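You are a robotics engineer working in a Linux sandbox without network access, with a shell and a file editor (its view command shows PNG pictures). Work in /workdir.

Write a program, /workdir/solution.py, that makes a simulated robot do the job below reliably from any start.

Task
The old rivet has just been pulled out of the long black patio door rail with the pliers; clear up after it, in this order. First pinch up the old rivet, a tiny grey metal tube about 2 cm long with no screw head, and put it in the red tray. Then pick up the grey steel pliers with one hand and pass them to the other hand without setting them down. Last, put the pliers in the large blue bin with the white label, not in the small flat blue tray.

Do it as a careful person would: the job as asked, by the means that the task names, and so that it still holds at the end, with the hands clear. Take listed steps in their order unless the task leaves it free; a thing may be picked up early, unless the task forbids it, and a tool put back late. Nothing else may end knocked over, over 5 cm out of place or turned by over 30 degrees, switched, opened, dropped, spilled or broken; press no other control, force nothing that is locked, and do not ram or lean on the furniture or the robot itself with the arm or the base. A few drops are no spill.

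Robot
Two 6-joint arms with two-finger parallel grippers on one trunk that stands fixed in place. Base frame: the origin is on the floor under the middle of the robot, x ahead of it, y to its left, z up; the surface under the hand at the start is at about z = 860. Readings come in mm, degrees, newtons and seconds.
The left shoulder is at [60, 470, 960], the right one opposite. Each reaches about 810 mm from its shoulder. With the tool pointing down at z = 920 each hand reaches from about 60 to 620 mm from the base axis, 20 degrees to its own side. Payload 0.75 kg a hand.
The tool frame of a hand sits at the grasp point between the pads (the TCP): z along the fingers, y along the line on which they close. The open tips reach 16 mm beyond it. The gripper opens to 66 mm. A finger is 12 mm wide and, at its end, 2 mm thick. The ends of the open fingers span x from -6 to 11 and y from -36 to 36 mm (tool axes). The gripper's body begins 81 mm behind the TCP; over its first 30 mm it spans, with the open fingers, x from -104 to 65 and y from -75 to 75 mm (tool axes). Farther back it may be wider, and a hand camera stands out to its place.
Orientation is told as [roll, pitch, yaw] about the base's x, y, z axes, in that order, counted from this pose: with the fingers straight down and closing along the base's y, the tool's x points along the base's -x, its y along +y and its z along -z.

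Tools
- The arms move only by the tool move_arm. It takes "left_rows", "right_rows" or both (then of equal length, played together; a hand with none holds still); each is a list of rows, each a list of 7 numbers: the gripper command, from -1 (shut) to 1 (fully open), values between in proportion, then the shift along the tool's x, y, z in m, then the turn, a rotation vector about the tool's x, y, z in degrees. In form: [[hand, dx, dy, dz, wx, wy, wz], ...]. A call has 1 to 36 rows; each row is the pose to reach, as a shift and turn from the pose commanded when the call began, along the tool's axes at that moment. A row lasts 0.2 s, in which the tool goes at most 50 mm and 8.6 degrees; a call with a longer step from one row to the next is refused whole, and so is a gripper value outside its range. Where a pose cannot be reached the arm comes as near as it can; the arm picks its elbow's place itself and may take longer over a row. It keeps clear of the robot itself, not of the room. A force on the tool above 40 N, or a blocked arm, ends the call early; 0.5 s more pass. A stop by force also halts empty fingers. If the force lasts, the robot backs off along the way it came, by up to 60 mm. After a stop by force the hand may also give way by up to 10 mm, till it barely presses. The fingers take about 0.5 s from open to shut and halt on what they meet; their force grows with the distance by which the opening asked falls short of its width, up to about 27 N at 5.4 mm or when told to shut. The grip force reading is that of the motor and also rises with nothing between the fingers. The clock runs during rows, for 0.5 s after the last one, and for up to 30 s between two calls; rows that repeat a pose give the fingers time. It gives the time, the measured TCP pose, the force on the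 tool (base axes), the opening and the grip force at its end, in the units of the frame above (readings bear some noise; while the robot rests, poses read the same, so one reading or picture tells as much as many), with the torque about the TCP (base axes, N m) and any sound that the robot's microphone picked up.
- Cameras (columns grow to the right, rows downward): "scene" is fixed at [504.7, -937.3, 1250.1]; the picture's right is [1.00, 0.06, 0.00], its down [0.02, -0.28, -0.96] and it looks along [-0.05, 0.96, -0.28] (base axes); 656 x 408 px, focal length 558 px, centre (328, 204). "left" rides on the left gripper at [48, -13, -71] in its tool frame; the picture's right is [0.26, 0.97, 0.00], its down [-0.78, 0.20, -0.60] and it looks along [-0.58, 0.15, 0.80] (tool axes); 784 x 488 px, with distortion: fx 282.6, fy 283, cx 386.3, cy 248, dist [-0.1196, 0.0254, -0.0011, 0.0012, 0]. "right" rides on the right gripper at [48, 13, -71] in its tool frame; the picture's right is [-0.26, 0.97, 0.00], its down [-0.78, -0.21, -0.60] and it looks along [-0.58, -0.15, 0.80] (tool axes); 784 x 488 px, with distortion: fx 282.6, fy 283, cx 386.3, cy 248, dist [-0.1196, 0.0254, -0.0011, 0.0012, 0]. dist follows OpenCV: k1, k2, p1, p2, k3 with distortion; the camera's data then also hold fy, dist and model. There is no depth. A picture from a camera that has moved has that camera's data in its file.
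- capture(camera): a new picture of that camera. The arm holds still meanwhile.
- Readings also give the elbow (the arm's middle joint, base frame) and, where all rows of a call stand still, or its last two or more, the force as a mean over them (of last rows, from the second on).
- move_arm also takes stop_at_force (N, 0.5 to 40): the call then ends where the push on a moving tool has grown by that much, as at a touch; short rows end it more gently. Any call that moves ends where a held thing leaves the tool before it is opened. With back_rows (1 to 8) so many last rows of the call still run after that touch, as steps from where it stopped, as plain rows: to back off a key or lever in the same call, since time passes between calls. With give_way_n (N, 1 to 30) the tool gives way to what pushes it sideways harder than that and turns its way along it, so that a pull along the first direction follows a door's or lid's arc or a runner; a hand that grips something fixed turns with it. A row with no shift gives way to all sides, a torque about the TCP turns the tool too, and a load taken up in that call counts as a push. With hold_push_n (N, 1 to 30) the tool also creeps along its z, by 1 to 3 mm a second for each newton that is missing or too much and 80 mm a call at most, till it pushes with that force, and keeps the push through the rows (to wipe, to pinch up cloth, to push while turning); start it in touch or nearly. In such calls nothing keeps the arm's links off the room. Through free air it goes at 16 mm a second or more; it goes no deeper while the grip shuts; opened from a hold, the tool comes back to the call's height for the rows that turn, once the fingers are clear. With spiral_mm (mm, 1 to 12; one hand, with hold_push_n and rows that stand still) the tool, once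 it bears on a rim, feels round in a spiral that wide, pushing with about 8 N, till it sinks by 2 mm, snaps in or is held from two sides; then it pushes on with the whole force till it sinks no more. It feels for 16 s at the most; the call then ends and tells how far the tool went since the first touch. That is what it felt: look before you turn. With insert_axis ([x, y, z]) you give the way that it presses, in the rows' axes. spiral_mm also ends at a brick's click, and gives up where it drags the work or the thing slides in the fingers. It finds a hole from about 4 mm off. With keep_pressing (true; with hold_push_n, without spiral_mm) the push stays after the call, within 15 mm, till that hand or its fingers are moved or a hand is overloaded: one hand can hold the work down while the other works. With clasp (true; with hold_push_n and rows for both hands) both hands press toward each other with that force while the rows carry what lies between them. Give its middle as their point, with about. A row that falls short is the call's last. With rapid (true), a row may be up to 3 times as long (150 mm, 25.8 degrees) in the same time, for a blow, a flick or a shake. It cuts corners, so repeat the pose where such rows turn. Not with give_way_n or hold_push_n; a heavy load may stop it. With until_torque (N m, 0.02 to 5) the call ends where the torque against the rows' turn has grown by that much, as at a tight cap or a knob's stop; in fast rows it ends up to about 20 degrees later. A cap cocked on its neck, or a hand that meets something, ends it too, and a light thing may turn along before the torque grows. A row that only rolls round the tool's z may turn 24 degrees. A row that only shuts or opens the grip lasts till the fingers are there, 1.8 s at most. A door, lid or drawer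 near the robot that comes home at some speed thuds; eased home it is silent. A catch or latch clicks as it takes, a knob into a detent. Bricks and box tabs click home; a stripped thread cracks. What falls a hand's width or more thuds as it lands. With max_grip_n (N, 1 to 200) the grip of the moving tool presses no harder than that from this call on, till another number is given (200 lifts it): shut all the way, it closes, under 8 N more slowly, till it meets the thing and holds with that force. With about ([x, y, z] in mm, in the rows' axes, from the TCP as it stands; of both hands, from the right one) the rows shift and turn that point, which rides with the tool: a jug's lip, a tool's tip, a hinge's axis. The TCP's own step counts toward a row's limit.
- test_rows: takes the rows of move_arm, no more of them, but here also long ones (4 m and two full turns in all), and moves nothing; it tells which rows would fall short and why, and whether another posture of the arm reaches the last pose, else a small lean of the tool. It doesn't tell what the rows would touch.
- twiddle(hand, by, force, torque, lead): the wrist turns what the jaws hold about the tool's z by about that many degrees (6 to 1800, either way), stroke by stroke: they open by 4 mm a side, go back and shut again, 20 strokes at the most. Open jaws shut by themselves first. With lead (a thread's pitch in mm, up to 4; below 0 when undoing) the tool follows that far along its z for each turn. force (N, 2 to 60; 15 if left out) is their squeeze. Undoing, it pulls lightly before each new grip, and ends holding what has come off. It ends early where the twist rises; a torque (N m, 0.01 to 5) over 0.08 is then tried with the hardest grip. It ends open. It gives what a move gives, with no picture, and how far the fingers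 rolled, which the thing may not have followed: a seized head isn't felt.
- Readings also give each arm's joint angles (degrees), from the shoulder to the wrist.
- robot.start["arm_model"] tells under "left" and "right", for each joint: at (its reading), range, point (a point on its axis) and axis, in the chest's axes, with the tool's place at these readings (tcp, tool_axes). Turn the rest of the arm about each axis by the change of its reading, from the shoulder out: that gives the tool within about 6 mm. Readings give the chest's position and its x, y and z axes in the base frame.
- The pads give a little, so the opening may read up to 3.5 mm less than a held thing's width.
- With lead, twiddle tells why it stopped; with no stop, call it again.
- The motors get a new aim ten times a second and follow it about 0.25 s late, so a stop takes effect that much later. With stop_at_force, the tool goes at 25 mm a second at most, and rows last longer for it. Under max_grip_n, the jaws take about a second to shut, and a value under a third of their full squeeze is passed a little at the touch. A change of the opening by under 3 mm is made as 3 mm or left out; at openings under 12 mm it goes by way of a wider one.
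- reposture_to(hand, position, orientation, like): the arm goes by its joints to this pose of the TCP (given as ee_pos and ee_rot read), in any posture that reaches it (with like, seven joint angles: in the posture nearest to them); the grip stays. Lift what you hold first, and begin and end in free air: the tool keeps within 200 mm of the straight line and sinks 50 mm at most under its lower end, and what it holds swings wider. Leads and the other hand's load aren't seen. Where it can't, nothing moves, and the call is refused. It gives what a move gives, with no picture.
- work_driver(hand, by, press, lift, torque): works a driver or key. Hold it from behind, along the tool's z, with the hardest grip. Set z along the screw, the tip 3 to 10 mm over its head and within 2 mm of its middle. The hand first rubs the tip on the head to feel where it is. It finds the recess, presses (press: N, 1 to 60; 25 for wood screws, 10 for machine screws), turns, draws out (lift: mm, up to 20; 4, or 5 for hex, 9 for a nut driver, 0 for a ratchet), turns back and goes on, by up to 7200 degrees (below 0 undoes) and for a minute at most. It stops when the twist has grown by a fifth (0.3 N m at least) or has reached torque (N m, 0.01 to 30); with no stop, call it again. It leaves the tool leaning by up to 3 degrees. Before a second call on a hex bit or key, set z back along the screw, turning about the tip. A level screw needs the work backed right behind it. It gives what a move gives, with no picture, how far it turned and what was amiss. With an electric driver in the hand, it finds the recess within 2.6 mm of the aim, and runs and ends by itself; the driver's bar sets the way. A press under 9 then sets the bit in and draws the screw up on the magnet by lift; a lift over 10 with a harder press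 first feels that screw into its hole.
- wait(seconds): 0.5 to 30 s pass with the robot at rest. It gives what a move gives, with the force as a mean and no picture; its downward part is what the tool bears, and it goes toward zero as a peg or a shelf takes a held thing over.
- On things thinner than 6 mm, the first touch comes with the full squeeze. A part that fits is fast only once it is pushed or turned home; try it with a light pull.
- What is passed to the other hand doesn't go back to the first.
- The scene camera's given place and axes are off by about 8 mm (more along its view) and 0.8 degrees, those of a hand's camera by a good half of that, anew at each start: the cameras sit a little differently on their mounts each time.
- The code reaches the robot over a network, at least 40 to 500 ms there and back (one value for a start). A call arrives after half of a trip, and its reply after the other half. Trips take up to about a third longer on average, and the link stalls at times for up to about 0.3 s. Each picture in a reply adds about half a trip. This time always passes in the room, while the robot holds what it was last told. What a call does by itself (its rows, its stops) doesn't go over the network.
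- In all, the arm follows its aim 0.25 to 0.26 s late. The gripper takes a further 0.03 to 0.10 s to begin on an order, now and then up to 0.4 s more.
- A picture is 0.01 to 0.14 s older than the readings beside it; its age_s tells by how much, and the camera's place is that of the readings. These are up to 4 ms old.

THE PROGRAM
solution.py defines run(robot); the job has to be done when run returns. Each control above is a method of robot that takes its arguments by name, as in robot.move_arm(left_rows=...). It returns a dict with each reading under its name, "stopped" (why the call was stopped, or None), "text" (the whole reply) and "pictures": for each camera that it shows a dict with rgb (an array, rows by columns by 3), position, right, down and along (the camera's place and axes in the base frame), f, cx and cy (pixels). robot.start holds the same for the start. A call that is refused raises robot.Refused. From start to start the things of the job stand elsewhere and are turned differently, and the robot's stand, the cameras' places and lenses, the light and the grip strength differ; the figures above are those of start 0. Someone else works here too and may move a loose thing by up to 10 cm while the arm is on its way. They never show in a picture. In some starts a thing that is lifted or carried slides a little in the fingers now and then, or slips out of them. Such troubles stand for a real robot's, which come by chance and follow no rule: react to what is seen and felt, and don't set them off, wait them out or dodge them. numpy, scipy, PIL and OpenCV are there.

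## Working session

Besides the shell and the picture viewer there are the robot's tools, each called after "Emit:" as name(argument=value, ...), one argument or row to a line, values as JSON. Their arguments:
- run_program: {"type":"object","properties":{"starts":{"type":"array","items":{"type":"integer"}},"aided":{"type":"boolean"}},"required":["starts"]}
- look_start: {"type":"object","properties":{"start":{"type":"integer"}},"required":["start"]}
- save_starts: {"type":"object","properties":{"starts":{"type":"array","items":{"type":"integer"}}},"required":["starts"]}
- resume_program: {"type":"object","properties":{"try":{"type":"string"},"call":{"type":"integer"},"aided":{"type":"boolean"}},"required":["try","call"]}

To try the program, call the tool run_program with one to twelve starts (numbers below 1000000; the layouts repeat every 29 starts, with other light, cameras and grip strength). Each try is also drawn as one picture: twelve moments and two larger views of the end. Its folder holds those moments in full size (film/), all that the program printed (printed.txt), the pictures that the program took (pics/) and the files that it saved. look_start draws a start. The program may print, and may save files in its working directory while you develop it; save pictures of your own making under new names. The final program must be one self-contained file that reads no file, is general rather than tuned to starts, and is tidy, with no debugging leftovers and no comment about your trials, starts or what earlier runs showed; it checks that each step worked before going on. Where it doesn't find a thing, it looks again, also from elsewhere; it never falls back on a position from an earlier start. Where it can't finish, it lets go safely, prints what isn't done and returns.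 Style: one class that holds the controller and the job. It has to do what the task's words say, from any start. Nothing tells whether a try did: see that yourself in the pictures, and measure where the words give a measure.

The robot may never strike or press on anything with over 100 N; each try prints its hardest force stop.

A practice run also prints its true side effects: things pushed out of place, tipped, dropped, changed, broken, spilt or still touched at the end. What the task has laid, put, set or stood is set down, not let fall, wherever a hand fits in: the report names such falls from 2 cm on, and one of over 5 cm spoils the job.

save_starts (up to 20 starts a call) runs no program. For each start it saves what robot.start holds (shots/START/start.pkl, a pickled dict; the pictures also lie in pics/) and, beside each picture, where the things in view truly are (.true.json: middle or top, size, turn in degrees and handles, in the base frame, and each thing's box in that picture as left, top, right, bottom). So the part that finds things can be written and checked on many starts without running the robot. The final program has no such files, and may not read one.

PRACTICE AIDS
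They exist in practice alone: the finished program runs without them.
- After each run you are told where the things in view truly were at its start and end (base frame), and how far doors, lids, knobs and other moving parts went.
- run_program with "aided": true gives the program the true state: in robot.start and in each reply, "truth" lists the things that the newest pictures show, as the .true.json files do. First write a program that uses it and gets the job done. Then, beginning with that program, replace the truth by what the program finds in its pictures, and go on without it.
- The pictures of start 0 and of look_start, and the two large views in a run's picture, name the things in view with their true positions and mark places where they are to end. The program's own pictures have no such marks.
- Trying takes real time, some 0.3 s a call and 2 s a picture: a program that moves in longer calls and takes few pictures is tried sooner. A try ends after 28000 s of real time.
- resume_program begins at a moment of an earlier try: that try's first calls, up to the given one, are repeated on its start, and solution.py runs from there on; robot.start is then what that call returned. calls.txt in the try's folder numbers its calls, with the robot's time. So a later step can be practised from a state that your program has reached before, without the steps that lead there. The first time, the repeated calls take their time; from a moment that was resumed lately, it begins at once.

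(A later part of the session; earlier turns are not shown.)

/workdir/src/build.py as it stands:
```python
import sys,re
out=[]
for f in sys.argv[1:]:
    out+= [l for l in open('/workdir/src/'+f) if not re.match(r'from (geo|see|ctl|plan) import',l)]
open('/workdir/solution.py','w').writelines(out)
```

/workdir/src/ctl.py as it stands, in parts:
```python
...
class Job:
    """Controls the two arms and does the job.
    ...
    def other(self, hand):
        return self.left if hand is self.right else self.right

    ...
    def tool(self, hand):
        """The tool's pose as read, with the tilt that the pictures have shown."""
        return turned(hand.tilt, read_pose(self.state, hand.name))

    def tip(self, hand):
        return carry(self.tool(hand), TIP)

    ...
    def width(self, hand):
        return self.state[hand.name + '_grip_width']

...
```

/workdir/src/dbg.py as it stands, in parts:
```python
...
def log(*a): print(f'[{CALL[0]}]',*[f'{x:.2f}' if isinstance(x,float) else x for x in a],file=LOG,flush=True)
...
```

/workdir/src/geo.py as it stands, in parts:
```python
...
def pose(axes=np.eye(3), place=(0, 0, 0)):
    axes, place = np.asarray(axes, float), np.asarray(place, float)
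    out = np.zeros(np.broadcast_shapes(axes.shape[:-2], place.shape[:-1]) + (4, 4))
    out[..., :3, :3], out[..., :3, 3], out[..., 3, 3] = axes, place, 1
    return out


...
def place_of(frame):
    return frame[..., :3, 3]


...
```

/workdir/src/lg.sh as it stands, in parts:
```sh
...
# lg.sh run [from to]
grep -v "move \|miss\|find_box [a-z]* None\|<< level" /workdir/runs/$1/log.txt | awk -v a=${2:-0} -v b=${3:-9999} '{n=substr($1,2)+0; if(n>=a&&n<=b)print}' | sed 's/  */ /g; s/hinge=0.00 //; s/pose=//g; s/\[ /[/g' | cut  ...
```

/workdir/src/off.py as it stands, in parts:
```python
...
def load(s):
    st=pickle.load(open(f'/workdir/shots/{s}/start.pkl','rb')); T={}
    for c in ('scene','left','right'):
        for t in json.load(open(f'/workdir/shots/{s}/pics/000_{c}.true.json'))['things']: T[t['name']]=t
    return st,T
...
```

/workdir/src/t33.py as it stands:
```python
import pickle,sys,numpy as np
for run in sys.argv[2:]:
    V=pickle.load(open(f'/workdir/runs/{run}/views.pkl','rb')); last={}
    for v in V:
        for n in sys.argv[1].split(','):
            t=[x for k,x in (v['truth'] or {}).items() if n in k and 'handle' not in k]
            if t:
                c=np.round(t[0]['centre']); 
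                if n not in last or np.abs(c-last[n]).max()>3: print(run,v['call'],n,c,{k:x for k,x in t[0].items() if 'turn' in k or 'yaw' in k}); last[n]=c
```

View /workdir/runs/019_start12/film.png

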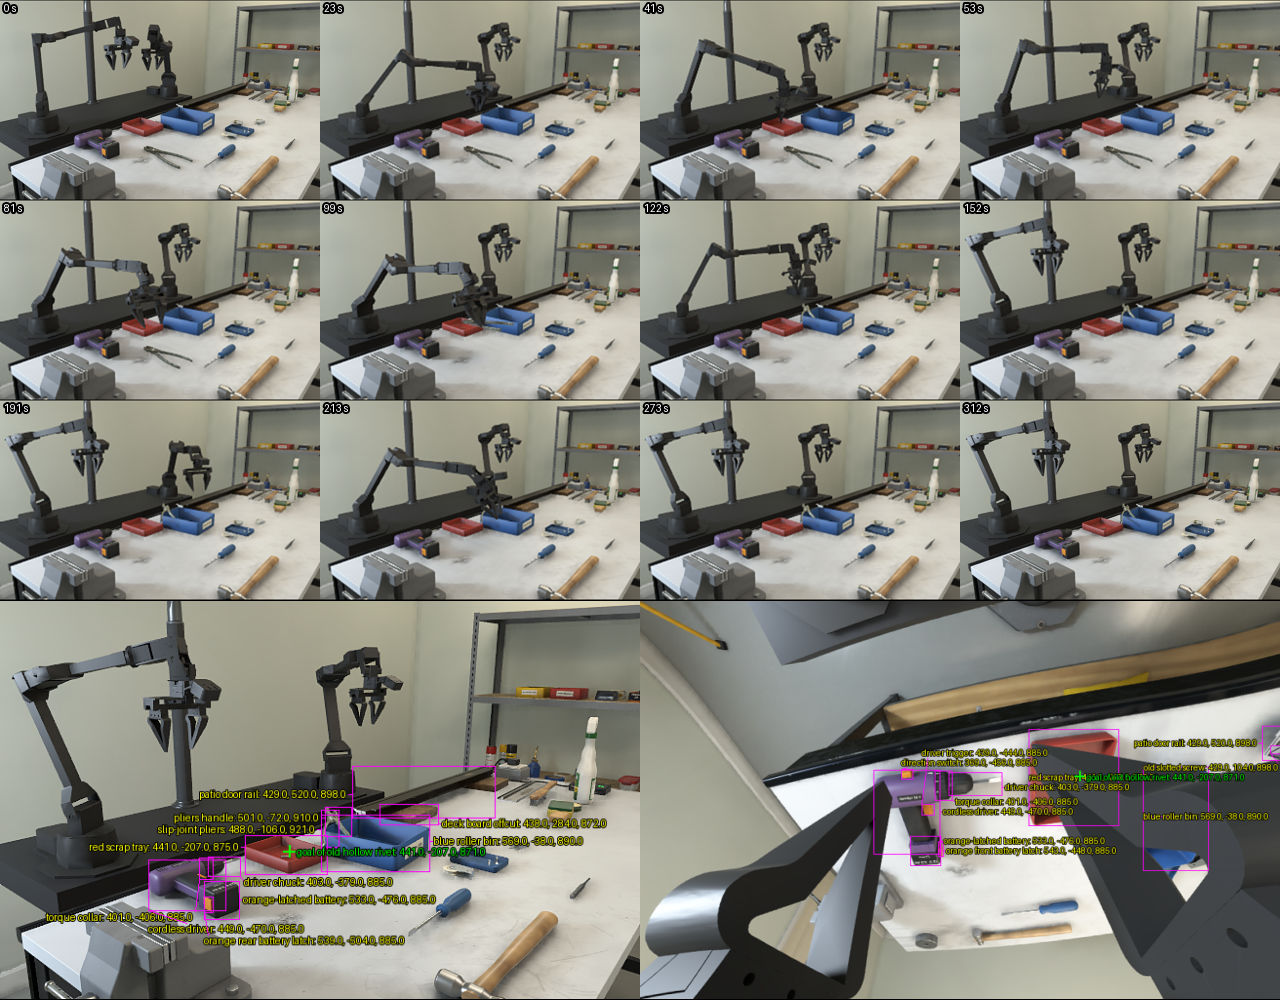

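```bash
cd /workdir/src; cat > fault.py <<'E'
FAULT='meet'
ARM=dict(on=False,n=1)
_send=Job.send
def drop(self,hand):
    ARM['n']-=1; log('FAULT at',self.tip(hand)); load,hand.load=hand.load,None
    hand.opening=self.width(hand)+16; _send(self,hand,[hand.aim]*4)
    hand.opening=0; hand.load=load; _send(self,hand,[hand.aim]*4)
def send(self,hand,aims,**o):
    k=hand.load and (('rivet' if hand.load.kind=='rivet' else 'taker' if hand.load.passed else 'giver'))
    g=self.other(hand)
    if FAULT=='meet' and ARM['n'] and g.load and g.load.kind=='pliers' and not hand.load: drop(self,g)
    if k==FAULT and ARM['n'] and len(aims)>6 and not o and norm((place_of(aims[-1])-place_of(aims[0]))[:2])>60:
        rng=np.random.default_rng(int(abs(self.robot.start['left_ee_pos'][1]*10+self.robot.start['right_ee_pos'][0]*1000)))
        cut=max(int(rng.uniform(0.1,0.9)*len(aims)),1); _send(self,hand,aims[:cut]); drop(self,hand)
        return _send(self,hand,aims[cut:])
    return _send(self,hand,aims,**o)
Job.send=send
E
python3 build.py geo.py see.py plan.py ctl.py dbg.py fault.py; grep -h "<< meeting" ../runs/014_*/log.txt | sed 's/  */ /g' | cut -c1-90 | head -14
```

```text
[45] << meeting <[ 424.6 -45.5 1140.2] [-23. -52.4 -68.9]>
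[43] << meeting <[ 414.2 -107.2 1105.1] [ 42.7 -69.6 -133.3]>
[39] << meeting <[ 460.8 -53.4 1146.5] [-53.7 -72.9 -50. ]>
[41] << meeting <[ 375.6 -45.6 1140.3] [ 22.7 -52.5 -110.8]>
[42] << meeting <[ 421.6 -55.9 1110.3] [-108.2 -75.3 6.3]>
[40] << meeting <[ 419.7 -52. 1141.4] [-25.5 -57.1 -80.7]>
[40] << meeting <[ 419.2 -57.2 1141.9] [-27.9 -61.6 -75.3]>
[39] << meeting <[ 420.5 -55. 1109.3] [-88.8 -76.7 -13.8]>
[41] << meeting <[ 453.9 -51.6 1143.1] [ 33.4 -65.8 -125.9]>
[39] << meeting <[ 458.6 -55.3 1138.3] [-19.2 -47.8 -85.8]>
[58] << meeting <[ 498.3 -45.9 1142.2] [-14.4 -54. -76.8]>
[59] << meeting <[ 498.3 -45.9 1142.2] [-14.4 -54. -76.8]>
[38] << meeting <[ 419.6 2.4 1143.1] [-33.4 -65.8 -69.2]>
```

Emit:
run_program(
  starts=[1,2,4,8,10,16],
  aided=true,
)

```text
start 1: the program ran to its end; ended at 259 s after 98 calls; force stops 0; side effects: none; picture: runs/020_start1/film.png
truly, at the start (base frame, mm): old hollow rivet middle [370.0, -80.0, 862.0], turned -90.0 degrees; red scrap tray middle [512.0, -291.0, 875.0], turned -138.0 degrees; slip-joint pliers middle [656.0, -268.0, 866.0], turned -88.0 degrees; blue roller bin middle [546.0, 18.0, 890.0], turned 0.0 degrees; old slotted screw middle [379.0, 104.0, 898.0], turned 0.0 degrees; worn door roller middle [369.0, 142.0, 896.0], turned -91.0 degrees; worn wheel at the rail's vice end middle [359.0, 163.0, 897.0], turned to 0.0 degrees (shut 0.0, open 360.0); driver chuck middle [353.0, -378.0, 885.0], turned to -0.0 degrees (shut 0.0, open 360.0); torque collar middle [352.0, -406.0, 885.0], turned to 80.0 degrees (shut 0.0, open 240.0); driver trigger middle [389.0, -444.0, 885.0], slid to -0.0 (shut 0.0, open 8.0); direction switch middle [319.0, -456.0, 885.0], slid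 to 14.0 (shut 0.0, open 14.0); cordless driver middle [399.0, -470.0, 885.0], turned 86.0 degrees; orange front battery latch middle [493.0, -448.0, 885.0], turned to -0.0 degrees (shut 0.0, open 7.0); deck board offcut middle [388.0, 284.0, 872.0], turned -90.0 degrees; orange-latched battery middle [483.0, -476.0, 885.0], turned 86.0 degrees; pliers handle middle [680.0, -279.0, 864.0], turned to 11.0 degrees (shut 0.0, open 26.0)
truly, at the end (base frame, mm): old hollow rivet middle [511.0, -289.0, 866.0], turned -67.0 degrees; red scrap tray middle [512.0, -291.0, 875.0], turned -138.0 degrees; slip-joint pliers middle [547.0, 24.0, 870.0], turned 126.0 degrees; blue roller bin middle [546.0, 18.0, 890.0], turned 0.0 degrees; driver chuck middle [353.0, -378.0, 885.0], turned to -0.0 degrees (shut 0.0, open 360.0); torque collar middle [352.0, -406.0, 885.0], turned to 80.0 degrees (shut 0.0, open 240.0); direction switch middle [319.0, -456.0, 885.0], slid to 14.0 (shut 0.0, open 14.0); driver trigger middle [389.0, -444.0, 885.0], slid to -0.0 (shut 0.0, open 8.0); deck board offcut middle [388.0, 284.0, 872.0], turned -90.0 degrees; cordless driver middle [399.0, -470.0, 885.0], turned 86.0 degrees; patio door rail middle [379.0, 520.0, 898.0], turned -90.0 degrees; orange front battery latch middle [493.0, -448.0, 885.0], turned to -0.0 degrees (shut 0.0, open 7.0); orange-latched battery middle [483.0, -476.0, 885.0], turned 86.0 degrees
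truly, parts that move: worn wheel at the rail's vice end turns from 0 (shut) to 360 (open) degrees: 0 at the start, 0 to 0 on the way, 0 at the end; driver chuck turns from 0 (shut) to 360 (open) degrees: -0 at the start, -0 to -0 on the way, -0 at the end; torque collar turns from 0 (shut) to 240 (open) degrees: 80 at the start, 80 to 80 on the way, 80 at the end; driver trigger slides from 0 (shut) to 8 (open) mm: -0 at the start, -0 to -0 on the way, -0 at the end; direction switch slides from 0 (shut) to 14 (open) mm: 14 at the start, 14 to 14 on the way, 14 at the end; orange front battery latch turns from 0 (shut) to 7 (open) degrees: -0 at the start, -0 to -0 on the way, -0 at the end; pliers handle turns from 0 (shut) to 26 (open) degrees: 11 at the start, -0 to 26 on the way, -0 at the end; nylon roller wheel turns from 0 (shut) to 360 (open) degrees: -0 at the start, -0 to -0 on the way, -0 at the end
Trying again: the pliers slipped out of the right hand.
Done: put the rivet in the red tray
Done: pass the pliers to the other hand
Done: put the pliers in the blue bin
Done: take the hands clear

start 2: the program ran to its end; ended at 252 s after 95 calls; force stops 0; side effects: none; picture: runs/020_start2/film.png
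truly, at the start (base frame, mm): old hollow rivet middle [370.0, -30.0, 862.0], turned -90.0 degrees; red scrap tray middle [399.0, -164.0, 875.0], turned 132.0 degrees; slip-joint pliers middle [605.0, -193.0, 866.0], turned 68.0 degrees; blue roller bin middle [543.0, 74.0, 890.0], turned -9.0 degrees; old slotted screw middle [379.0, 154.0, 898.0], turned 0.0 degrees; worn door roller middle [369.0, 192.0, 896.0], turned -91.0 degrees; worn wheel at the rail's vice end middle [359.0, 213.0, 897.0], turned to 0.0 degrees (shut 0.0, open 360.0); driver chuck middle [353.0, -329.0, 885.0], turned to -0.0 degrees (shut 0.0, open 360.0); torque collar middle [351.0, -356.0, 885.0], turned to 80.0 degrees (shut 0.0, open 240.0); direction switch middle [319.0, -406.0, 885.0], slid to 14.0 (shut 0.0, open 14.0); deck board offcut middle [388.0, 334.0, 872.0], turned -90.0 degrees; driver trigger middle [389.0, -394.0, 885.0], slid to -0.0 (shut 0.0, open 8.0); cordless driver middle [399.0, -420.0, 885.0], turned 86.0 degrees; pliers handle middle [587.0, -173.0, 864.0], turned to 11.0 degrees (shut 0.0, open 26.0); orange front battery latch middle [493.0, -398.0, 885.0], turned to -0.0 degrees (shut 0.0, open 7.0); orange-latched battery middle [483.0, -426.0, 885.0], turned 86.0 degrees
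truly, at the end (base frame, mm): old hollow rivet middle [400.0, -163.0, 866.0], turned -46.0 degrees; red scrap tray middle [399.0, -164.0, 875.0], turned 132.0 degrees; slip-joint pliers middle [545.0, 83.0, 870.0], turned 118.0 degrees; blue roller bin middle [543.0, 74.0, 890.0], turned -9.0 degrees; direction switch middle [319.0, -406.0, 885.0], slid to 14.0 (shut 0.0, open 14.0); torque collar middle [351.0, -356.0, 885.0], turned to 80.0 degrees (shut 0.0, open 240.0); driver chuck middle [353.0, -329.0, 885.0], turned to -0.0 degrees (shut 0.0, open 360.0); driver trigger middle [389.0, -394.0, 885.0], slid to -0.0 (shut 0.0, open 8.0); cordless driver middle [399.0, -420.0, 885.0], turned 86.0 degrees; worn wheel at the rail's vice end middle [359.0, 213.0, 897.0], turned to 0.0 degrees (shut 0.0, open 360.0); patio door rail middle [379.0, 570.0, 898.0], turned -90.0 degrees; orange front battery latch middle [493.0, -398.0, 885.0], turned to -0.0 degrees (shut 0.0, open 7.0); orange-latched battery middle [483.0, -426.0, 885.0], turned 86.0 degrees
truly, parts that move: worn wheel at the rail's vice end turns from 0 (shut) to 360 (open) degrees: 0 at the start, 0 to 0 on the way, 0 at the end; driver chuck turns from 0 (shut) to 360 (open) degrees: -0 at the start, -0 to -0 on the way, -0 at the end; torque collar turns from 0 (shut) to 240 (open) degrees: 80 at the start, 80 to 80 on the way, 80 at the end; direction switch slides from 0 (shut) to 14 (open) mm: 14 at the start, 14 to 14 on the way, 14 at the end; driver trigger slides from 0 (shut) to 8 (open) mm: -0 at the start, -0 to -0 on the way, -0 at the end; pliers handle turns from 0 (shut) to 26 (open) degrees: 11 at the start, -0 to 26 on the way, -0 at the end; orange front battery latch turns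 from 0 (shut) to 7 (open) degrees: -0 at the start, -0 to -0 on the way, -0 at the end; nylon roller wheel turns from 0 (shut) to 360 (open) degrees: -0 at the start, -0 to -0 on the way, -0 at the end
Trying again: the pliers slipped out of the right hand.
Done: put the rivet in the red tray
Done: pass the pliers to the other hand
Done: put the pliers in the blue bin
Done: take the hands clear

start 4: the program ran to its end; ended at 487 s after 179 calls; force stops 7, the hardest at 40 N; side effects: pliers was dropped, not set down; slip-joint pliers was let fall 15 cm into its place; picture: runs/020_start4/film.png
truly, at the start (base frame, mm): old hollow rivet middle [370.0, 20.0, 862.0], turned -90.0 degrees; red scrap tray middle [488.0, -149.0, 875.0], turned -89.0 degrees; slip-joint pliers middle [675.0, -163.0, 866.0], turned 139.0 degrees; blue roller bin middle [515.0, 87.0, 890.0], turned -83.0 degrees; old slotted screw middle [379.0, 204.0, 898.0], turned 0.0 degrees; worn door roller middle [369.0, 242.0, 896.0], turned -91.0 degrees; driver chuck middle [353.0, -279.0, 885.0], turned to -0.0 degrees (shut 0.0, open 360.0); worn wheel at the rail's vice end middle [360.0, 263.0, 897.0], turned to 0.0 degrees (shut 0.0, open 360.0); torque collar middle [351.0, -306.0, 885.0], turned to 80.0 degrees (shut 0.0, open 240.0); direction switch middle [319.0, -356.0, 885.0], slid to 14.0 (shut 0.0, open 14.0); driver trigger middle [389.0, -344.0, 885.0], slid to -0.0 (shut 0.0, open 8.0); cordless driver middle [399.0, -370.0, 885.0], turned 86.0 degrees; orange front battery latch middle [493.0, -348.0, 885.0], turned to -0.0 degrees (shut 0.0, open 7.0); deck board offcut middle [388.0, 384.0, 872.0], turned -90.0 degrees; orange-latched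 battery middle [483.0, -376.0, 885.0], turned 86.0 degrees
truly, at the end (base frame, mm): old hollow rivet middle [487.0, -148.0, 866.0], turned -53.0 degrees; red scrap tray middle [487.0, -149.0, 875.0], turned -89.0 degrees; slip-joint pliers middle [504.0, 55.0, 870.0], turned 159.0 degrees; blue roller bin middle [508.0, 47.0, 890.0], turned -73.0 degrees; direction switch middle [319.0, -356.0, 885.0], slid to 14.0 (shut 0.0, open 14.0); torque collar middle [351.0, -306.0, 885.0], turned to 80.0 degrees (shut 0.0, open 240.0); cordless driver middle [399.0, -370.0, 885.0], turned 86.0 degrees; driver chuck middle [353.0, -279.0, 885.0], turned to -0.0 degrees (shut 0.0, open 360.0); driver trigger middle [389.0, -344.0, 885.0], slid to -0.0 (shut 0.0, open 8.0); deck board offcut middle [388.0, 384.0, 872.0], turned -90.0 degrees; orange-latched battery middle [483.0, -376.0, 885.0], turned 86.0 degrees; orange front battery latch middle [493.0, -348.0, 885.0], turned to -0.0 degrees (shut 0.0, open 7.0); orange rear battery latch middle [489.0, -404.0, 885.0], turned to -0.0 degrees (shut 0.0, open 7.0); patio door rail middle [379.0, 620.0, 898.0], turned -90.0 degrees
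truly, parts that move: driver chuck turns from 0 (shut) to 360 (open) degrees: -0 at the start, -0 to -0 on the way, -0 at the end; worn wheel at the rail's vice end turns from 0 (shut) to 360 (open) degrees: 0 at the start, 0 to 0 on the way, 0 at the end; torque collar turns from 0 (shut) to 240 (open) degrees: 80 at the start, 80 to 80 on the way, 80 at the end; direction switch slides from 0 (shut) to 14 (open) mm: 14 at the start, 14 to 14 on the way, 14 at the end; driver trigger slides from 0 (shut) to 8 (open) mm: -0 at the start, -0 to -0 on the way, -0 at the end; orange front battery latch turns from 0 (shut) to 7 (open) degrees: -0 at the start, -0 to -0 on the way, -0 at the end; pliers handle turns from 0 (shut) to 26 (open) degrees: 11 at the start, -0 to 26 on the way, 0 at the end; nylon roller wheel turns from 0 (shut) to 360 (open) degrees: -0 at the start, -0 to -0 on the way, -0 at the end
Trying again: stopped in row 16 (right hand): the force on the tool passed its limit at 40 N (the readings are from after the stop); the commanded pose is now the measured one.
Trying again: stopped in row 6 (right hand): the force on the tool passed its limit at 40 N (the readings are from after the stop); the commanded pose is now the measured one.
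Trying again: the pliers slipped out of the right hand.
Trying again: stopped in row 11 (right hand): the force on the tool passed its limit at 40 N (the readings are from after the stop); the commanded pose is now the measured one.
Trying again: stopped in row 6 (right hand): the force on the tool passed its limit at 40 N (the readings are from after the stop); the commanded pose is now the measured one.
Trying again: stopped in row 7 (right hand): the force on the tool passed its limit at 40 N (the readings are from after the stop); the commanded pose is now the measured one.
Trying again: the pliers slipped out of the right hand.
Trying again: stopped in row 5 (right hand): the force on the tool passed its limit at 40 N (the readings are from after the stop); the commanded pose is now the measured one.
Trying again: stopped in row 5 (right hand): the force on the tool passed its limit at 40 N (the readings are from after the stop); the commanded pose is now the measured one.
Done: put the rivet in the red tray
Done: pass the pliers to the other hand
Done: put the pliers in the blue bin
Done: take the hands clear

start 8: the program ran to its end; ended at 350 s after 125 calls; force stops 2, the hardest at 40 N; side effects: scrap tray was pushed out of place; picture: runs/020_start8/film.png
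truly, at the start (base frame, mm): old hollow rivet middle [420.0, 120.0, 862.0], turned -90.0 degrees; red scrap tray middle [483.0, -87.0, 875.0], turned -100.0 degrees; slip-joint pliers middle [704.0, -181.0, 866.0], turned -161.0 degrees; blue roller bin middle [607.0, 204.0, 890.0], turned 87.0 degrees; driver chuck middle [403.0, -178.0, 885.0], turned to -0.0 degrees (shut 0.0, open 360.0); old slotted screw middle [429.0, 304.0, 898.0], turned 0.0 degrees; torque collar middle [402.0, -206.0, 885.0], turned to 80.0 degrees (shut 0.0, open 240.0); direction switch middle [369.0, -256.0, 885.0], slid to 14.0 (shut 0.0, open 14.0); worn door roller middle [419.0, 342.0, 896.0], turned -91.0 degrees; worn wheel at the rail's vice end middle [409.0, 363.0, 897.0], turned to 0.0 degrees (shut 0.0, open 360.0); driver trigger middle [439.0, -244.0, 885.0], slid to -0.0 (shut 0.0, open 8.0); cordless driver middle [449.0, -270.0, 885.0], turned 86.0 degrees; orange front battery latch middle [543.0, -248.0, 885.0], turned to -0.0 degrees (shut 0.0, open 7.0); orange-latched battery middle [533.0, -276.0, 885.0], turned 86.0 degrees; orange rear battery latch middle [539.0, -304.0, 885.0], turned to -0.0 degrees (shut 0.0, open 7.0); deck board offcut middle [438.0, 484.0, 872.0], turned -90.0 degrees
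truly, at the end (base frame, mm): old hollow rivet middle [490.0, -46.0, 866.0], turned -149.0 degrees; red scrap tray middle [499.0, -21.0, 875.0], turned -111.0 degrees; slip-joint pliers middle [595.0, 201.0, 869.0], turned 138.0 degrees; blue roller bin middle [604.0, 201.0, 890.0], turned 87.0 degrees; direction switch middle [369.0, -256.0, 885.0], slid to 14.0 (shut 0.0, open 14.0); cordless driver middle [449.0, -270.0, 885.0], turned 86.0 degrees; torque collar middle [402.0, -206.0, 885.0], turned to 80.0 degrees (shut 0.0, open 240.0); driver trigger middle [439.0, -244.0, 885.0], slid to -0.0 (shut 0.0, open 8.0); driver chuck middle [404.0, -179.0, 885.0], turned to 0.0 degrees (shut 0.0, open 360.0); deck board offcut middle [438.0, 484.0, 872.0], turned -90.0 degrees; orange rear battery latch middle [539.0, -305.0, 885.0], turned to -0.0 degrees (shut 0.0, open 7.0); orange-latched battery middle [533.0, -276.0, 885.0], turned 86.0 degrees; pliers handle middle [598.0, 219.0, 871.0], turned to 0.0 degrees (shut 0.0, open 26.0)
truly, parts that move: driver chuck turns from 0 (shut) to 360 (open) degrees: -0 at the start, -0 to -0 on the way, 0 at the end; torque collar turns from 0 (shut) to 240 (open) degrees: 80 at the start, 80 to 80 on the way, 80 at the end; direction switch slides from 0 (shut) to 14 (open) mm: 14 at the start, 14 to 14 on the way, 14 at the end; worn wheel at the rail's vice end turns from 0 (shut) to 360 (open) degrees: 0 at the start, 0 to 0 on the way, 0 at the end; driver trigger slides from 0 (shut) to 8 (open) mm: -0 at the start, -0 to -0 on the way, -0 at the end; orange front battery latch turns from 0 (shut) to 7 (open) degrees: -0 at the start, -0 to -0 on the way, -0 at the end; orange rear battery latch turns from 0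 (shut) to 7 (open) degrees: -0 at the start, -0 to -0 on the way, -0 at the end; nylon roller wheel turns from 0 (shut) to 360 (open) degrees: -0 at the start, -0 to -0 on the way, -0 at the end
Trying again: stopped in row 6 (left hand): the force on the tool passed its limit at 40 N (the readings are from after the stop); the commanded pose is now the measured one.
Trying again: stopped in row 5 (left hand): the force on the tool passed its limit at 40 N (the readings are from after the stop); the commanded pose is now the measured one.
Trying again: the pliers slipped out of the right hand.
Trying again: the pliers slipped out of the right hand.
Done: put the rivet in the red tray
Done: pass the pliers to the other hand
Done: put the pliers in the blue bin
Done: take the hands clear

start 10: the program ran to its end; ended at 312 s after 124 calls; force stops 0; side effects: none; picture: runs/020_start10/film.png
truly, at the start (base frame, mm): old hollow rivet middle [370.0, -80.0, 862.0], turned -90.0 degrees; red scrap tray middle [448.0, -328.0, 875.0], turned -169.0 degrees; slip-joint pliers middle [667.0, -270.0, 866.0], turned -97.0 degrees; blue roller bin middle [518.0, -41.0, 890.0], turned 85.0 degrees; old slotted screw middle [379.0, 104.0, 898.0], turned 0.0 degrees; worn door roller middle [369.0, 142.0, 896.0], turned -91.0 degrees; worn wheel at the rail's vice end middle [359.0, 163.0, 897.0], turned to 0.0 degrees (shut 0.0, open 360.0); driver chuck middle [353.0, -378.0, 885.0], turned to -0.0 degrees (shut 0.0, open 360.0); torque collar middle [352.0, -406.0, 885.0], turned to 80.0 degrees (shut 0.0, open 240.0); driver trigger middle [389.0, -444.0, 885.0], slid to -0.0 (shut 0.0, open 8.0); direction switch middle [319.0, -456.0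, 885.0], slid to 14.0 (shut 0.0, open 14.0); cordless driver middle [399.0, -470.0, 885.0], turned 86.0 degrees; orange front battery latch middle [493.0, -448.0, 885.0], turned to -0.0 degrees (shut 0.0, open 7.0); orange-latched battery middle [483.0, -476.0, 885.0], turned 86.0 degrees; deck board offcut middle [388.0, 284.0, 872.0], turned -90.0 degrees; pliers handle middle [690.0, -284.0, 864.0], turned to 11.0 degrees (shut 0.0, open 26.0)
truly, at the end (base frame, mm): old hollow rivet middle [448.0, -329.0, 866.0], turned -72.0 degrees; red scrap tray middle [448.0, -328.0, 875.0], turned -168.0 degrees; slip-joint pliers middle [530.0, -135.0, 870.0], turned -150.0 degrees; blue roller bin middle [539.0, -133.0, 890.0], turned 84.0 degrees; driver chuck middle [353.0, -378.0, 885.0], turned to -0.0 degrees (shut 0.0, open 360.0); torque collar middle [352.0, -406.0, 885.0], turned to 80.0 degrees (shut 0.0, open 240.0); direction switch middle [319.0, -456.0, 885.0], slid to 14.0 (shut 0.0, open 14.0); driver trigger middle [389.0, -444.0, 885.0], slid to -0.0 (shut 0.0, open 8.0); cordless driver middle [399.0, -470.0, 885.0], turned 86.0 degrees; patio door rail middle [379.0, 520.0, 898.0], turned -90.0 degrees; orange front battery latch middle [493.0, -448.0, 885.0], turned to -0.0 degrees (shut 0.0, open 7.0); orange-latched battery middle [483.0, -476.0, 885.0], turned 86.0 degrees; old slotted screw middle [379.0, 104.0, 898.0], turned 0.0 degrees; pliers handle middle [530.0, -153.0, 868.0], turned to 0.1 degrees (shut 0.0, open 26.0)
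truly, parts that move: worn wheel at the rail's vice end turns from 0 (shut) to 360 (open) degrees: 0 at the start, 0 to 0 on the way, 0 at the end; driver chuck turns from 0 (shut) to 360 (open) degrees: -0 at the start, -0 to -0 on the way, -0 at the end; torque collar turns from 0 (shut) to 240 (open) degrees: 80 at the start, 80 to 80 on the way, 80 at the end; driver trigger slides from 0 (shut) to 8 (open) mm: -0 at the start, -0 to -0 on the way, -0 at the end; direction switch slides from 0 (shut) to 14 (open) mm: 14 at the start, 14 to 14 on the way, 14 at the end; orange front battery latch turns from 0 (shut) to 7 (open) degrees: -0 at the start, -0 to -0 on the way, -0 at the end; pliers handle turns from 0 (shut) to 26 (open) degrees: 11 at the start, -0 to 26 on the way, 0.1 at the end; nylon roller wheel turns from 0 (shut) to 360 (open) degrees: -0 at the start, -0 to -0 on the way, -0 at the end
Trying again: the pliers slipped out of the right hand.
Done: put the rivet in the red tray
Done: pass the pliers to the other hand
Done: put the pliers in the blue bin
Done: take the hands clear

start 16: the program ran to its end; ended at 292 s after 97 calls; force stops 0; side effects: none; picture: runs/020_start16/film.png
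truly, at the start (base frame, mm): old hollow rivet middle [420.0, -30.0, 862.0], turned -90.0 degrees; red scrap tray middle [467.0, -136.0, 875.0], turned -105.0 degrees; slip-joint pliers middle [727.0, -268.0, 866.0], turned 130.0 degrees; blue roller bin middle [580.0, 50.0, 890.0], turned -90.0 degrees; old slotted screw middle [429.0, 154.0, 898.0], turned 0.0 degrees; worn wheel at the rail's vice end middle [409.0, 213.0, 897.0], turned to 0.0 degrees (shut 0.0, open 360.0); worn door roller middle [419.0, 192.0, 896.0], turned -91.0 degrees; driver chuck middle [403.0, -328.0, 885.0], turned to -0.0 degrees (shut 0.0, open 360.0); torque collar middle [402.0, -356.0, 885.0], turned to 80.0 degrees (shut 0.0, open 240.0); direction switch middle [369.0, -406.0, 885.0], slid to 14.0 (shut 0.0, open 14.0); driver trigger middle [439.0, -394.0, 885.0], slid to -0.0 (shut 0.0, open 8.0); cordless driver middle [449.0, -420.0, 885.0], turned 86.0 degrees; deck board offcut middle [438.0, 334.0, 872.0], turned -90.0 degrees; orange front battery latch middle [543.0, -398.0, 885.0], turned to -0.0 degrees (shut 0.0, open 7.0); orange-latched battery middle [533.0, -426.0, 885.0], turned 86.0 degrees
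truly, at the end (base frame, mm): old hollow rivet middle [470.0, -155.0, 866.0], turned -49.0 degrees; red scrap tray middle [465.0, -155.0, 875.0], turned -99.0 degrees; slip-joint pliers middle [578.0, 59.0, 870.0], turned 143.0 degrees; blue roller bin middle [581.0, 49.0, 890.0], turned -90.0 degrees; direction switch middle [369.0, -406.0, 885.0], slid to 14.0 (shut 0.0, open 14.0); torque collar middle [402.0, -356.0, 885.0], turned to 80.0 degrees (shut 0.0, open 240.0); driver chuck middle [403.0, -328.0, 885.0], turned to -0.0 degrees (shut 0.0, open 360.0); cordless driver middle [449.0, -420.0, 885.0], turned 86.0 degrees; driver trigger middle [439.0, -394.0, 885.0], slid to -0.0 (shut 0.0, open 8.0); deck board offcut middle [438.0, 334.0, 872.0], turned -90.0 degrees; patio door rail middle [429.0, 570.0, 898.0], turned -90.0 degrees; orange front battery latch middle [543.0, -398.0, 885.0], turned to -0.0 degrees (shut 0.0, open 7.0); orange-latched battery middle [533.0, -426.0, 885.0], turned 86.0 degrees
truly, parts that move: worn wheel at the rail's vice end turns from 0 (shut) to 360 (open) degrees: 0 at the start, 0 to 0 on the way, 0 at the end; driver chuck turns from 0 (shut) to 360 (open) degrees: -0 at the start, -0 to -0 on the way, -0 at the end; torque collar turns from 0 (shut) to 240 (open) degrees: 80 at the start, 80 to 80 on the way, 80 at the end; direction switch slides from 0 (shut) to 14 (open) mm: 14 at the start, 14 to 14 on the way, 14 at the end; driver trigger slides from 0 (shut) to 8 (open) mm: -0 at the start, -0 to -0 on the way, -0 at the end; orange front battery latch turns from 0 (shut) to 7 (open) degrees: -0 at the start, -0 to -0 on the way, -0 at the end; pliers handle turns from 0 (shut) to 26 (open) degrees: 11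 at the start, -0 to 26 on the way, 0 at the end; nylon roller wheel turns from 0 (shut) to 360 (open) degrees: -0 at the start, -0 to -0 on the way, -0 at the end
Trying again: the pliers slipped out of the right hand.
Done: put the rivet in the red tray
Done: pass the pliers to the other hand
Done: put the pliers in the blue bin
Done: take the hands clear
```

```bash
cd /workdir/src; f(){ sed -n "/FAULT/,\$p" ../runs/$1/log.txt | grep -v "find_box\|miss\|<< level\|<< stowing\|pliers_grasp\|STOP\|  move .* g [0-9.]* *$\|pliers_by_[a-z]* None\|<< [a-z_]* None" | sed 's/  */ /g; s/hinge=0.00 //; s/pose=//g; s/\[ /[/g; s/(the readings.*//; s/stopped in row.*force on the tool.*/FORCE/' | cut -c1-170; }; f 020_start4 | head -90; python3 t33.py 'scrap tray,slip-joint,roller bin' 020_start4 | awk 'NR<60' | cut -c12-80 | paste - - - 
```

```text
[67] FAULT at [449.4 -35.3 1075.3]
[69] PRINT Trying again: the pliers slipped out of the right hand.
[69] >> locate_pliers
[71] pliers_by_colour {<[500.6 114.9 859.1] [0.5 0.8 117. ]> hinge=18.94 shown=1.00 fit=0.63 gain=5.87}
[71] pliers_by_edges {<[494.4 99.7 859.4] [-0.3 4.7 119.7]> hinge=19.10 shown=0.85 fit=0.66 gain=6.43}
[71] pliers_by_colour {<[489.1 98.7 875. ] [2.6 9.9 109.2]> hinge=16.34 shown=1.00 fit=0.69 gain=10.41}
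[71] << locate_pliers {<[489.1 98.7 875. ] [2.6 9.9 109.2]> hinge=16.34 shown=1.00 fit=0.69 gain=10.41}
[71] >> grasp_pliers {<[489.1 98.7 875. ] [2.6 9.9 109.2]> hinge=16.34 shown=1.00 fit=0.69 gain=10.41}
[71] >> approach right <[483. 2.7 908.1] [-172. 19.8 -85.6]> 24.00
[73] << approach True
[78] pliers_by_colour {<[476.3 104.3 874.3] [3.3 11.4 102.7]> hinge=15.86 shown=1.00 fit=0.66 gain=13.82}
[83] pliers_by_colour {<[482.3 102.6 871.9] [1.1 17.4 99.8]> hinge=13.89 shown=0.87 fit=0.66 gain=13.76}
[89] << seize 6.20 True
[89] >> pass_pliers right
[89] << meeting <[468.7 -61.3 1088.5] [-142.7 -65.8 42.8]>
[91] move r t 231.90 [455.6, 8.9, 1014.2] [-17.7, -18.7, 86.0] F [-20.7, -27.2, -14.4] w 66.00 6.20 g 23.40 FORCE
[91] PRINT Trying again: FORCE
[91] >> pass_pliers right
[91] << meeting <[468.7 -61.3 1088.5] [-142.7 -65.8 42.8]>
[92] move r t 234.20 [453.0, 7.7, 1015.1] [-15.2, -20.7, 82.6] F [-20.8, -25.9, -13.5] w 66.00 6.20 g 22.70 FORCE
[92] PRINT Trying again: FORCE
[92] >> pass_pliers right
[92] << meeting <[468.7 -61.3 1088.5] [-142.7 -65.8 42.8]>
[100] >> put_down right
[112] >> locate_pliers
[115] pliers_by_colour {<[613.3 -167.2 863.5] [-0.1 -0.8 94.6]> hinge=25.19 shown=1.00 fit=0.89 gain=24.21}
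[115] << locate_pliers {<[613.3 -167.2 863.5] [-0.1 -0.8 94.6]> hinge=25.19 shown=1.00 fit=0.89 gain=24.21}
[115] >> grasp_pliers {<[613.3 -167.2 863.5] [-0.1 -0.8 94.6]> hinge=25.19 shown=1.00 fit=0.89 gain=24.21}
[115] >> approach right <[584.2 -237.4 874.8] [179.8 0.8 -106.3]> 24.00
[117] << approach True
[119] pliers_by_colour {<[609.5 -166.3 864.6] [0.1 -1.2 94.9]> hinge=24.90 shown=0.95 fit=0.95 gain=37.74}
[122] pliers_by_colour {<[609.2 -166.4 864.6] [0.1 -1.3 95.3]> hinge=25.05 shown=0.80 fit=0.89 gain=37.86}
[126] << seize 6.50 True
[126] >> pass_pliers right
[126] << meeting <[514.6 -46.6 1102.9] [-63.7 -66.9 -24.5]>
[131] pliers_by_edges {<[513.3 4.3 1055.8] [25.6 40.9 103.2]> hinge=29.19 shown=1.00 fit=0.64 gain=4.13}
[131] pliers_by_edges {<[514. 1.6 1056.2] [26.4 41.5 103. ]> hinge=30.35 shown=1.00 fit=0.64 gain=3.81}
[146] << seize 66.00 False
[149] pliers_by_edges {<[518.5 -21.6 1062.9] [-12.7 80.9 86.6]> hinge=24.69 shown=1.00 fit=0.69 gain=10.91}
[149] pliers_by_edges {<[519.4 -26. 1064.9] [-14. 81.1 85.5]> hinge=25.64 shown=1.00 fit=0.70 gain=11.50}
[152] pliers_by_edges {<[512.3 -26.1 1063.6] [-18.7 83.6 80. ]> hinge=26.41 shown=0.76 fit=0.74 gain=15.51}
[154] pliers_by_edges {<[509.8 -19.7 1062.8] [-2.3 81.5 95. ]> hinge=24.40 shown=0.76 fit=0.81 gain=16.39}
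[156] pliers_by_edges {<[509.1 -24.3 1065.8] [-5.6 82.8 90. ]> hinge=25.70 shown=0.73 fit=0.84 gain=22.89}
[158] << seize 26.30 True
[159] >> stow_pliers left
[160] >> bring left bin (150, 110, 80)
[172] >> locate_pliers
[176] pliers_by_edges {<[445.1 78.9 868.4] [-2.7 0.4 157.4]> hinge=-1.27 shown=0.89 fit=0.96 gain=23.93}
[176] foreign_area bin 3875
[176] << locate_pliers {<[445.1 78.9 868.4] [-2.7 0.4 157.4]> hinge=-1.27 shown=0.89 fit=0.96 gain=23.93}
[176] << persist True
[176] >> persist 8
[176] >> locate_rivet
[178] foreign_area tray 105
[178] << locate_rivet <[490. -143.8 856.9] [0. 0. 89.]>
[178] << persist True
[178] >> persist 4
[178] >> withdraw
[179] << withdraw True
[179] << persist True
[179] PRINT Done: put the rivet in the red tray
[179] PRINT Done: pass the pliers to the other hand
[179] PRINT Done: put the pliers in the blue bin
[179] PRINT Done: take the hands clear
[179] mounts 0.95 [55.2 -11. -75.7] 0.88 [49.4 7.2 -67.6] t 486.90
0 scrap tray [ 488. -149.  875.] {'yaw': -89.0}	0 slip-joint [ 675. -163.  866.] {'yaw': 139.0}	0 roller bin [515.  87. 890.] {'yaw': -83.0}
50 slip-joint [ 604. -119.  866.] {'yaw': 99.0}	71 slip-joint [477.  23. 900.] {'yaw': 95.0}	71 roller bin [509.  50. 890.] {'yaw': -73.0}
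96 slip-joint [ 466.  -52. 1096.] {'yaw': 77.0}	115 slip-joint [ 594. -230.  865.] {'yaw': 84.0}	131 slip-joint [ 509.  -43. 1108.] {'yaw': 117.0}
149 slip-joint [ 508.  -48. 1109.] {'yaw': 147.0}	164 slip-joint [ 511.   69. 1023.] {'yaw': 152.0}	166 slip-joint [501.  56. 984.] {'yaw': 159.0}
168 slip-joint [500.  59. 956.] {'yaw': 159.0}	176 slip-joint [504.  55. 870.] {'yaw': 159.0}	
```

```bash
cd /workdir/src; g(){ awk -v a=$2 -v b=$3 '{n=substr($1,2)+0; if(n>=a&&n<=b)print}' ../runs/$1/log.txt | grep -v "find_box\|miss\|<< level\|<< stowing\|pliers_grasp\|STOP" | sed 's/  */ /g; s/hinge=0.00 //; s/pose=//g; s/\[ /[/g; s/(the readings.*//; s/stopped in row.*force on the tool.*/FORCE/' | cut -c1-170; }; grep -c "slipped" ../runs/020_start4/log.txt; grep "PRINT" ../runs/020_start4/log.txt | cut -c1-80;  g 020_start4 93 112; echo; grep "PRINT\|FAULT" ../runs/020_start8/log.txt | cut -c1-80; python3 t33.py 'scrap tray,slip-joint' 020_start8 | cut -c12-80 | paste - - -
```

```text
2
[46] PRINT Trying again: stopped in row 16 (right hand): the force on the tool p
[47] PRINT Trying again: stopped in row 6 (right hand): the force on the tool pa
[48] PRINT Trying again: the pliers slipped out of the right hand.
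[62] PRINT Trying again: stopped in row 11 (right hand): the force on the tool p
[63] PRINT Trying again: stopped in row 6 (right hand): the force on the tool pa
[64] PRINT Trying again: stopped in row 7 (right hand): the force on the tool pa
[69] PRINT Trying again: the pliers slipped out of the right hand.
[91] PRINT Trying again: stopped in row 5 (right hand): the force on the tool pa
[92] PRINT Trying again: stopped in row 5 (right hand): the force on the tool pa
[179] PRINT Done: put the rivet in the red tray
[179] PRINT Done: pass the pliers to the other hand
[179] PRINT Done: put the pliers in the blue bin
[179] PRINT Done: take the hands clear
[93] move r t 242.90 [430.2, -24.5, 1110.7] [51.2, 11.9, -14.1] F [20.5, 17.1, 5.0] w 66.00 6.20 g 22.50 
[94] move r t 249.80 [469.1, -64.1, 1098.5] [-24.2, 68.0, -125.0] F [1.9, 1.0, -0.4] w 66.00 6.20 g 23.30 
[95] move l t 256.80 [473.1, 91.8, 1066.3] [-12.1, -83.3, -93.1] F [-11.8, 4.4, -1.4] w 66.00 6.20 g 0.00 
[96] pliers_by_edges None
[97] move l t 260.90 [497.9, 87.4, 1067.1] [-12.0, -83.7, -93.1] F [10.1, -3.0, 3.0] w 66.00 6.20 g 0.10 
[98] pliers_by_edges None
[99] move l t 265.30 [450.7, 98.5, 1053.0] [-22.5, -83.1, -82.7] F [20.7, -7.5, -3.5] w 66.00 6.20 g 0.20 
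[100] pliers_by_edges None
[100] >> put_down right
[101] move l t 274.10 [268.7, 355.0, 1122.2] [-5.5, 1.4, 0.4] F [7.2, -4.2, 8.9] w 66.00 6.20 g 0.20 
[102] move r t 282.10 [515.7, -149.4, 1088.3] [51.5, -11.5, -5.9] F [-20.1, -6.7, -9.4] w 66.00 6.20 g 22.80 
[103] move r t 288.70 [574.4, -245.6, 986.8] [-4.2, -28.9, 77.4] F [-12.1, -3.1, -8.3] w 66.00 6.20 g 23.20 
[104] move r t 292.20 [578.5, -243.8, 893.0] [-5.1, -29.5, 78.3] F [3.8, 1.7, 5.4] w 66.00 6.20 g 22.90 
[105] move r t 293.40 [578.0, -244.0, 888.2] [-4.9, -29.1, 78.1] F [1.4, -1.2, 4.4] w 66.00 6.20 g 22.60 
[106] move r t 294.60 [577.8, -244.0, 885.6] [-4.7, -29.0, 78.0] F [2.5, 1.1, 4.2] w 66.00 6.20 g 22.60 
[107] move r t 295.80 [577.1, -244.1, 883.4] [-4.5, -29.0, 77.9] F [5.6, 0.7, 5.1] w 66.00 6.20 g 22.90 
[108] move r t 296.90 [576.2, -244.7, 877.7] [-3.9, -28.5, 77.3] F [-8.8, -4.0, 1.2] w 66.00 6.20 g 22.90 
[109] move r t 298.10 [575.7, -244.6, 875.4] [-3.6, -28.4, 77.2] F [-0.7, -0.4, 3.6] w 66.00 6.00 g 23.00 
[110] move r t 299.30 [576.2, -244.4, 874.5] [-3.6, -28.5, 77.1] F [2.0, -0.7, 7.4] w 66.00 6.00 g 22.90 
[111] move r t 300.40 [576.3, -244.4, 874.4] [-3.6, -28.5, 77.1] F [-16.8, -6.3, 6.1] w 66.00 6.00 g 23.50 
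[111] << touch None
[112] move r t 302.20 [577.5, -245.2, 874.8] [-3.8, -28.6, 77.1] F [-12.5, -5.3, 5.9] w 66.00 19.80 g 0.00 
[112] << put_down None
[112] << pass_pliers None
[112] >> locate_pliers

[18] PRINT Trying again: stopped in row 6 (left hand): the force on the tool pas
[20] PRINT Trying again: stopped in row 5 (left hand): the force on the tool pas
[54] PRINT Trying again: the pliers slipped out of the right hand.
[71] FAULT at [ 498.5  -32.2 1146. ]
[73] PRINT Trying again: the pliers slipped out of the right hand.
[125] PRINT Done: put the rivet in the red tray
[125] PRINT Done: pass the pliers to the other hand
[125] PRINT Done: put the pliers in the blue bin
[125] PRINT Done: take the hands clear
0 scrap tray [483. -87. 875.] {'yaw': -100.0}	0 slip-joint [ 704. -181.  866.] {'yaw': -161.0}	57 slip-joint [ 693. -354.  866.] {'yaw': 167.0}
76 scrap tray [499. -21. 875.] {'yaw': -111.0}	76 slip-joint [ 493. -148.  887.] {'yaw': 94.0}	93 slip-joint [ 475.  -51. 1092.] {'yaw': 86.0}
108 slip-joint [ 582.  210. 1016.] {'yaw': 138.0}	111 slip-joint [593. 204. 990.] {'yaw': 137.0}	113 slip-joint [595. 203. 961.] {'yaw': 138.0}
121 slip-joint [595. 201. 869.] {'yaw': 138.0}		
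```

```bash
cd /workdir/src; cat > g.sh <<'E'
awk -v a=$2 -v b=$3 '{n=substr($1,2)+0; if(n>=a&&n<=b)print}' /workdir/runs/$1/log.txt | grep -v "find_box\|<< level\|<< stowing\|pliers_grasp\|STOP${X:+\|$X}" | sed 's/  */ /g; s/hinge=0.00 //; s/pose=//g; s/\[ /[/g; s/(the readings.*//; s/stopped in row \([0-9]*\).*force on the tool.*/FORCE \1/; s/the commanded pose.*//' | awk '/ miss /{sub(/^\[[0-9]*\] miss/," m"); printf "%s",$0; next}{printf "\n%s",$0}' | cut -c1-${W:-210}; echo
E
chmod +x g.sh; ./g.sh 020_start4 43 48;  ./g.sh 020_start4 59 66; ./g.sh 020_start8 16 21; ./g.sh 020_start8 50 54; grep -c "^\[.*STOP.*force" ../runs/0{13,14,16,19,20}_*/log.txt | grep -v ":0" | sed 's/..\/runs\///; s/\/log.txt//' | tr '\n' ' '
```

```text
[43] move r t 103.80 [649.7, -191.5, 881.9] [-25.1, 2.7, 119.1] F [-4.4, -0.8, 8.1] w 66.00 24.20 g 0.50 
[43] << touch None
[44] move r t 105.60 [650.4, -191.4, 879.2] [-25.2, 2.6, 119.1] F [10.4, 5.5, 10.4] w 66.00 13.50 g 0.20 
[45] move r t 107.40 [650.7, -191.2, 879.2] [-25.3, 2.6, 119.2] F [9.4, 4.8, 8.8] w 66.00 8.30 g 23.20 
[45] << seize 8.30 True
[45] << grasp_pliers None
[45] >> pass_pliers right
[45] << meeting <[506.1 -47.3 1106.5] [-53.7 -73. -35.1]>
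[46] move r t 112.00 [650.9, -191.6, 995.3] [-31.2, 3.1, 119.4] F [14.4, 7.0, 4.2] w 66.00 6.20 g 22.50 FORCE 16
[46] PRINT Trying again: FORCE 16
[46] >> pass_pliers right
[46] << meeting <[506.1 -47.3 1106.5] [-53.7 -73. -35.1]>
[47] move r t 114.60 [652.4, -192.4, 1004.2] [-32.5, 3.7, 119.4] F [8.3, 4.0, 4.0] w 66.00 6.20 g 22.60 FORCE 6
[47] PRINT Trying again: FORCE 6
[47] >> pass_pliers right
[47] << meeting <[506.1 -47.3 1106.5] [-53.7 -73. -35.1]>
[48] move r t 121.70 [559.0, -108.6, 1059.3] [19.2, -41.6, 46.9] F [2.5, 0.9, 2.2] w 66.00 0.00 g 16.10 stopped in row 27 (right hand): the held thing left the tool; 
[48] PRINT Trying again: the pliers slipped out of the right hand.
[48] >> locate_pliers


[59] move r t 145.50 [618.9, -133.9, 881.2] [-22.0, -8.3, 105.9] F [10.8, 5.4, 10.2] w 66.00 24.20 g 0.90 
[59] << touch None
[60] move r t 147.30 [618.4, -133.9, 879.4] [-21.6, -8.2, 105.9] F [2.7, 2.3, 8.0] w 66.00 13.00 g 0.00 
[61] move r t 149.10 [618.4, -133.7, 879.4] [-21.7, -8.2, 106.0] F [-4.8, -3.5, 5.0] w 66.00 8.30 g 22.70 
[61] << seize 8.30 True
[61] << grasp_pliers None
[61] >> pass_pliers right
[61] << meeting <[449.2 -50.1 1076. ] [88.7 -75.6 178.7]>
[62] move r t 152.70 [616.1, -135.9, 967.3] [-26.3, -9.1, 106.5] F [-22.5, -12.2, -7.5] w 66.00 6.50 g 22.90 FORCE 11
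[62] PRINT Trying again: FORCE 11
[62] >> pass_pliers right
[62] << meeting <[449.2 -50.1 1076. ] [88.7 -75.6 178.7]>
[63] move r t 155.20 [614.7, -137.4, 974.8] [-26.8, -9.2, 106.5] F [-24.5, -14.4, -8.2] w 66.00 6.50 g 22.80 FORCE 6
[63] PRINT Trying again: FORCE 6
[63] >> pass_pliers right
[63] << meeting <[449.2 -50.1 1076. ] [88.7 -75.6 178.7]>
[64] move r t 157.80 [615.9, -138.8, 987.6] [-28.2, -9.1, 106.3] F [-13.7, -8.5, -3.7] w 66.00 6.50 g 23.20 FORCE 7
[64] PRINT Trying again: FORCE 7
[64] >> pass_pliers right
[64] << meeting <[449.2 -50.1 1076. ] [88.7 -75.6 178.7]>
[65] move r t 160.90 [615.9, -139.1, 993.8] [-28.5, -9.1, 106.4] F [1.2, 0.4, -5.5] w 66.00 6.50 g 23.20  m [0.1 -0.3 -21.1] q [30 42 41 1 66 -74]
[66] move r t 168.90 [472.4, -53.4, 1049.2] [59.4, -9.1, 8.2] F [23.3, 13.1, 0.2] w 66.00 6.50 g 23.00 


[16] move l t 36.80 [422.3, 120.4, 928.1] [-0.2, 1.2, 1.6] F [-3.2, 2.6, -3.3] w 3.60 66.00 g 32.80  m [-1.7 1.2 -3.2] q [44 32 68 1 80 45]
[17] move l t 42.70 [484.5, -81.7, 924.3] [-0.3, -38.2, -52.4] F [16.2, -22.0, 2.6] w 3.60 66.00 g 32.90  m [0.8 0.2 -5.1] q [52 51 42 1 48 0]
[17] << skim True
[17] << rivet_drop {tool=<[483.7 -81.8 891.4] [180. 39. 127.5]> cost=2.42}
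[18] move l t 44.70 [483.6, -82.7, 924.6] [-0.9, -38.3, -52.0] F [0.6, 0.2, 0.1] w 3.60 66.00 g 33.00 FORCE 6
[18] PRINT Trying again: FORCE 6
[18] >> bring left tray (130, 38)
[18] << rivet_drop {tool=<[483.7 -81.8 891.4] [180. 39. 127.5]> cost=2.42}
[18] >> skim left <[483.7 -81.8 929.4] [180. 39. 127.5]>
[19] move l t 46.90 [483.7, -82.5, 931.0] [-0.8, -38.6, -52.0] F [15.9, -19.6, 1.6] w 3.60 66.00 g 33.20  m [0.2 0.2 1.6] q [52 52 41 1 49 0]
[20] move l t 48.40 [484.3, -82.4, 929.8] [-0.7, -38.9, -52.1] F [-3.6, 4.2, -1.7] w 3.60 66.00 g 33.00 FORCE 5
[20] PRINT Trying again: FORCE 5
[20] >> bring left tray (130, 38)
[20] << rivet_drop {tool=<[483.7 -81.8 891.4] [180. 39. 127.5]> cost=2.42}
[20] >> skim left <[483.7 -81.8 929.4] [180. 39. 127.5]>
[21] move l t 50.40 [483.5, -82.7, 930.4] [-0.9, -38.8, -51.9] F [-2.8, 3.4, -2.8] w 3.60 66.00 g 33.40  m [-0.8 -0.3 1.1] q [52 51 42 1 48 0]


[50] move r t 123.90 [635.0, -209.0, 875.1] [2.4, 19.3, -163.3] F [-2.0, -0.5, 6.6] w 65.80 54.10 g 0.50 
[50] << touch None
[51] move r t 125.60 [634.4, -206.5, 874.8] [2.2, 19.5, -163.2] F [9.6, 7.1, 9.5] w 65.80 27.80 g 33.00 
[51] << seize 27.80 True
[51] >> draw_nearer right <[650.9 -205.6 861.8] [0.6 -1.1 -164.1]>
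[52] move r t 133.50 [625.1, -319.8, 879.0] [-14.8, 14.3, 143.3] F [4.6, 0.6, 0.9] w 65.80 27.60 g 32.90 
[53] move r t 141.10 [623.2, -320.3, 879.6] [-18.7, -8.2, 78.6] F [-6.8, -1.4, -0.6] w 65.80 0.00 g 24.40 stopped in row 32 (right hand): the held thing left the tool; 
[54] move r t 142.90 [623.3, -320.0, 879.8] [-18.7, -8.2, 78.6] F [-6.4, -1.3, -1.5] w 65.80 14.00 g 0.00 
[54] PRINT Trying again: the pliers slipped out of the right hand.
[54] >> locate_pliers

013_start101:2 014_start128:2 014_start135:1 016_start14:2 020_start4:7 020_start8:2 
```

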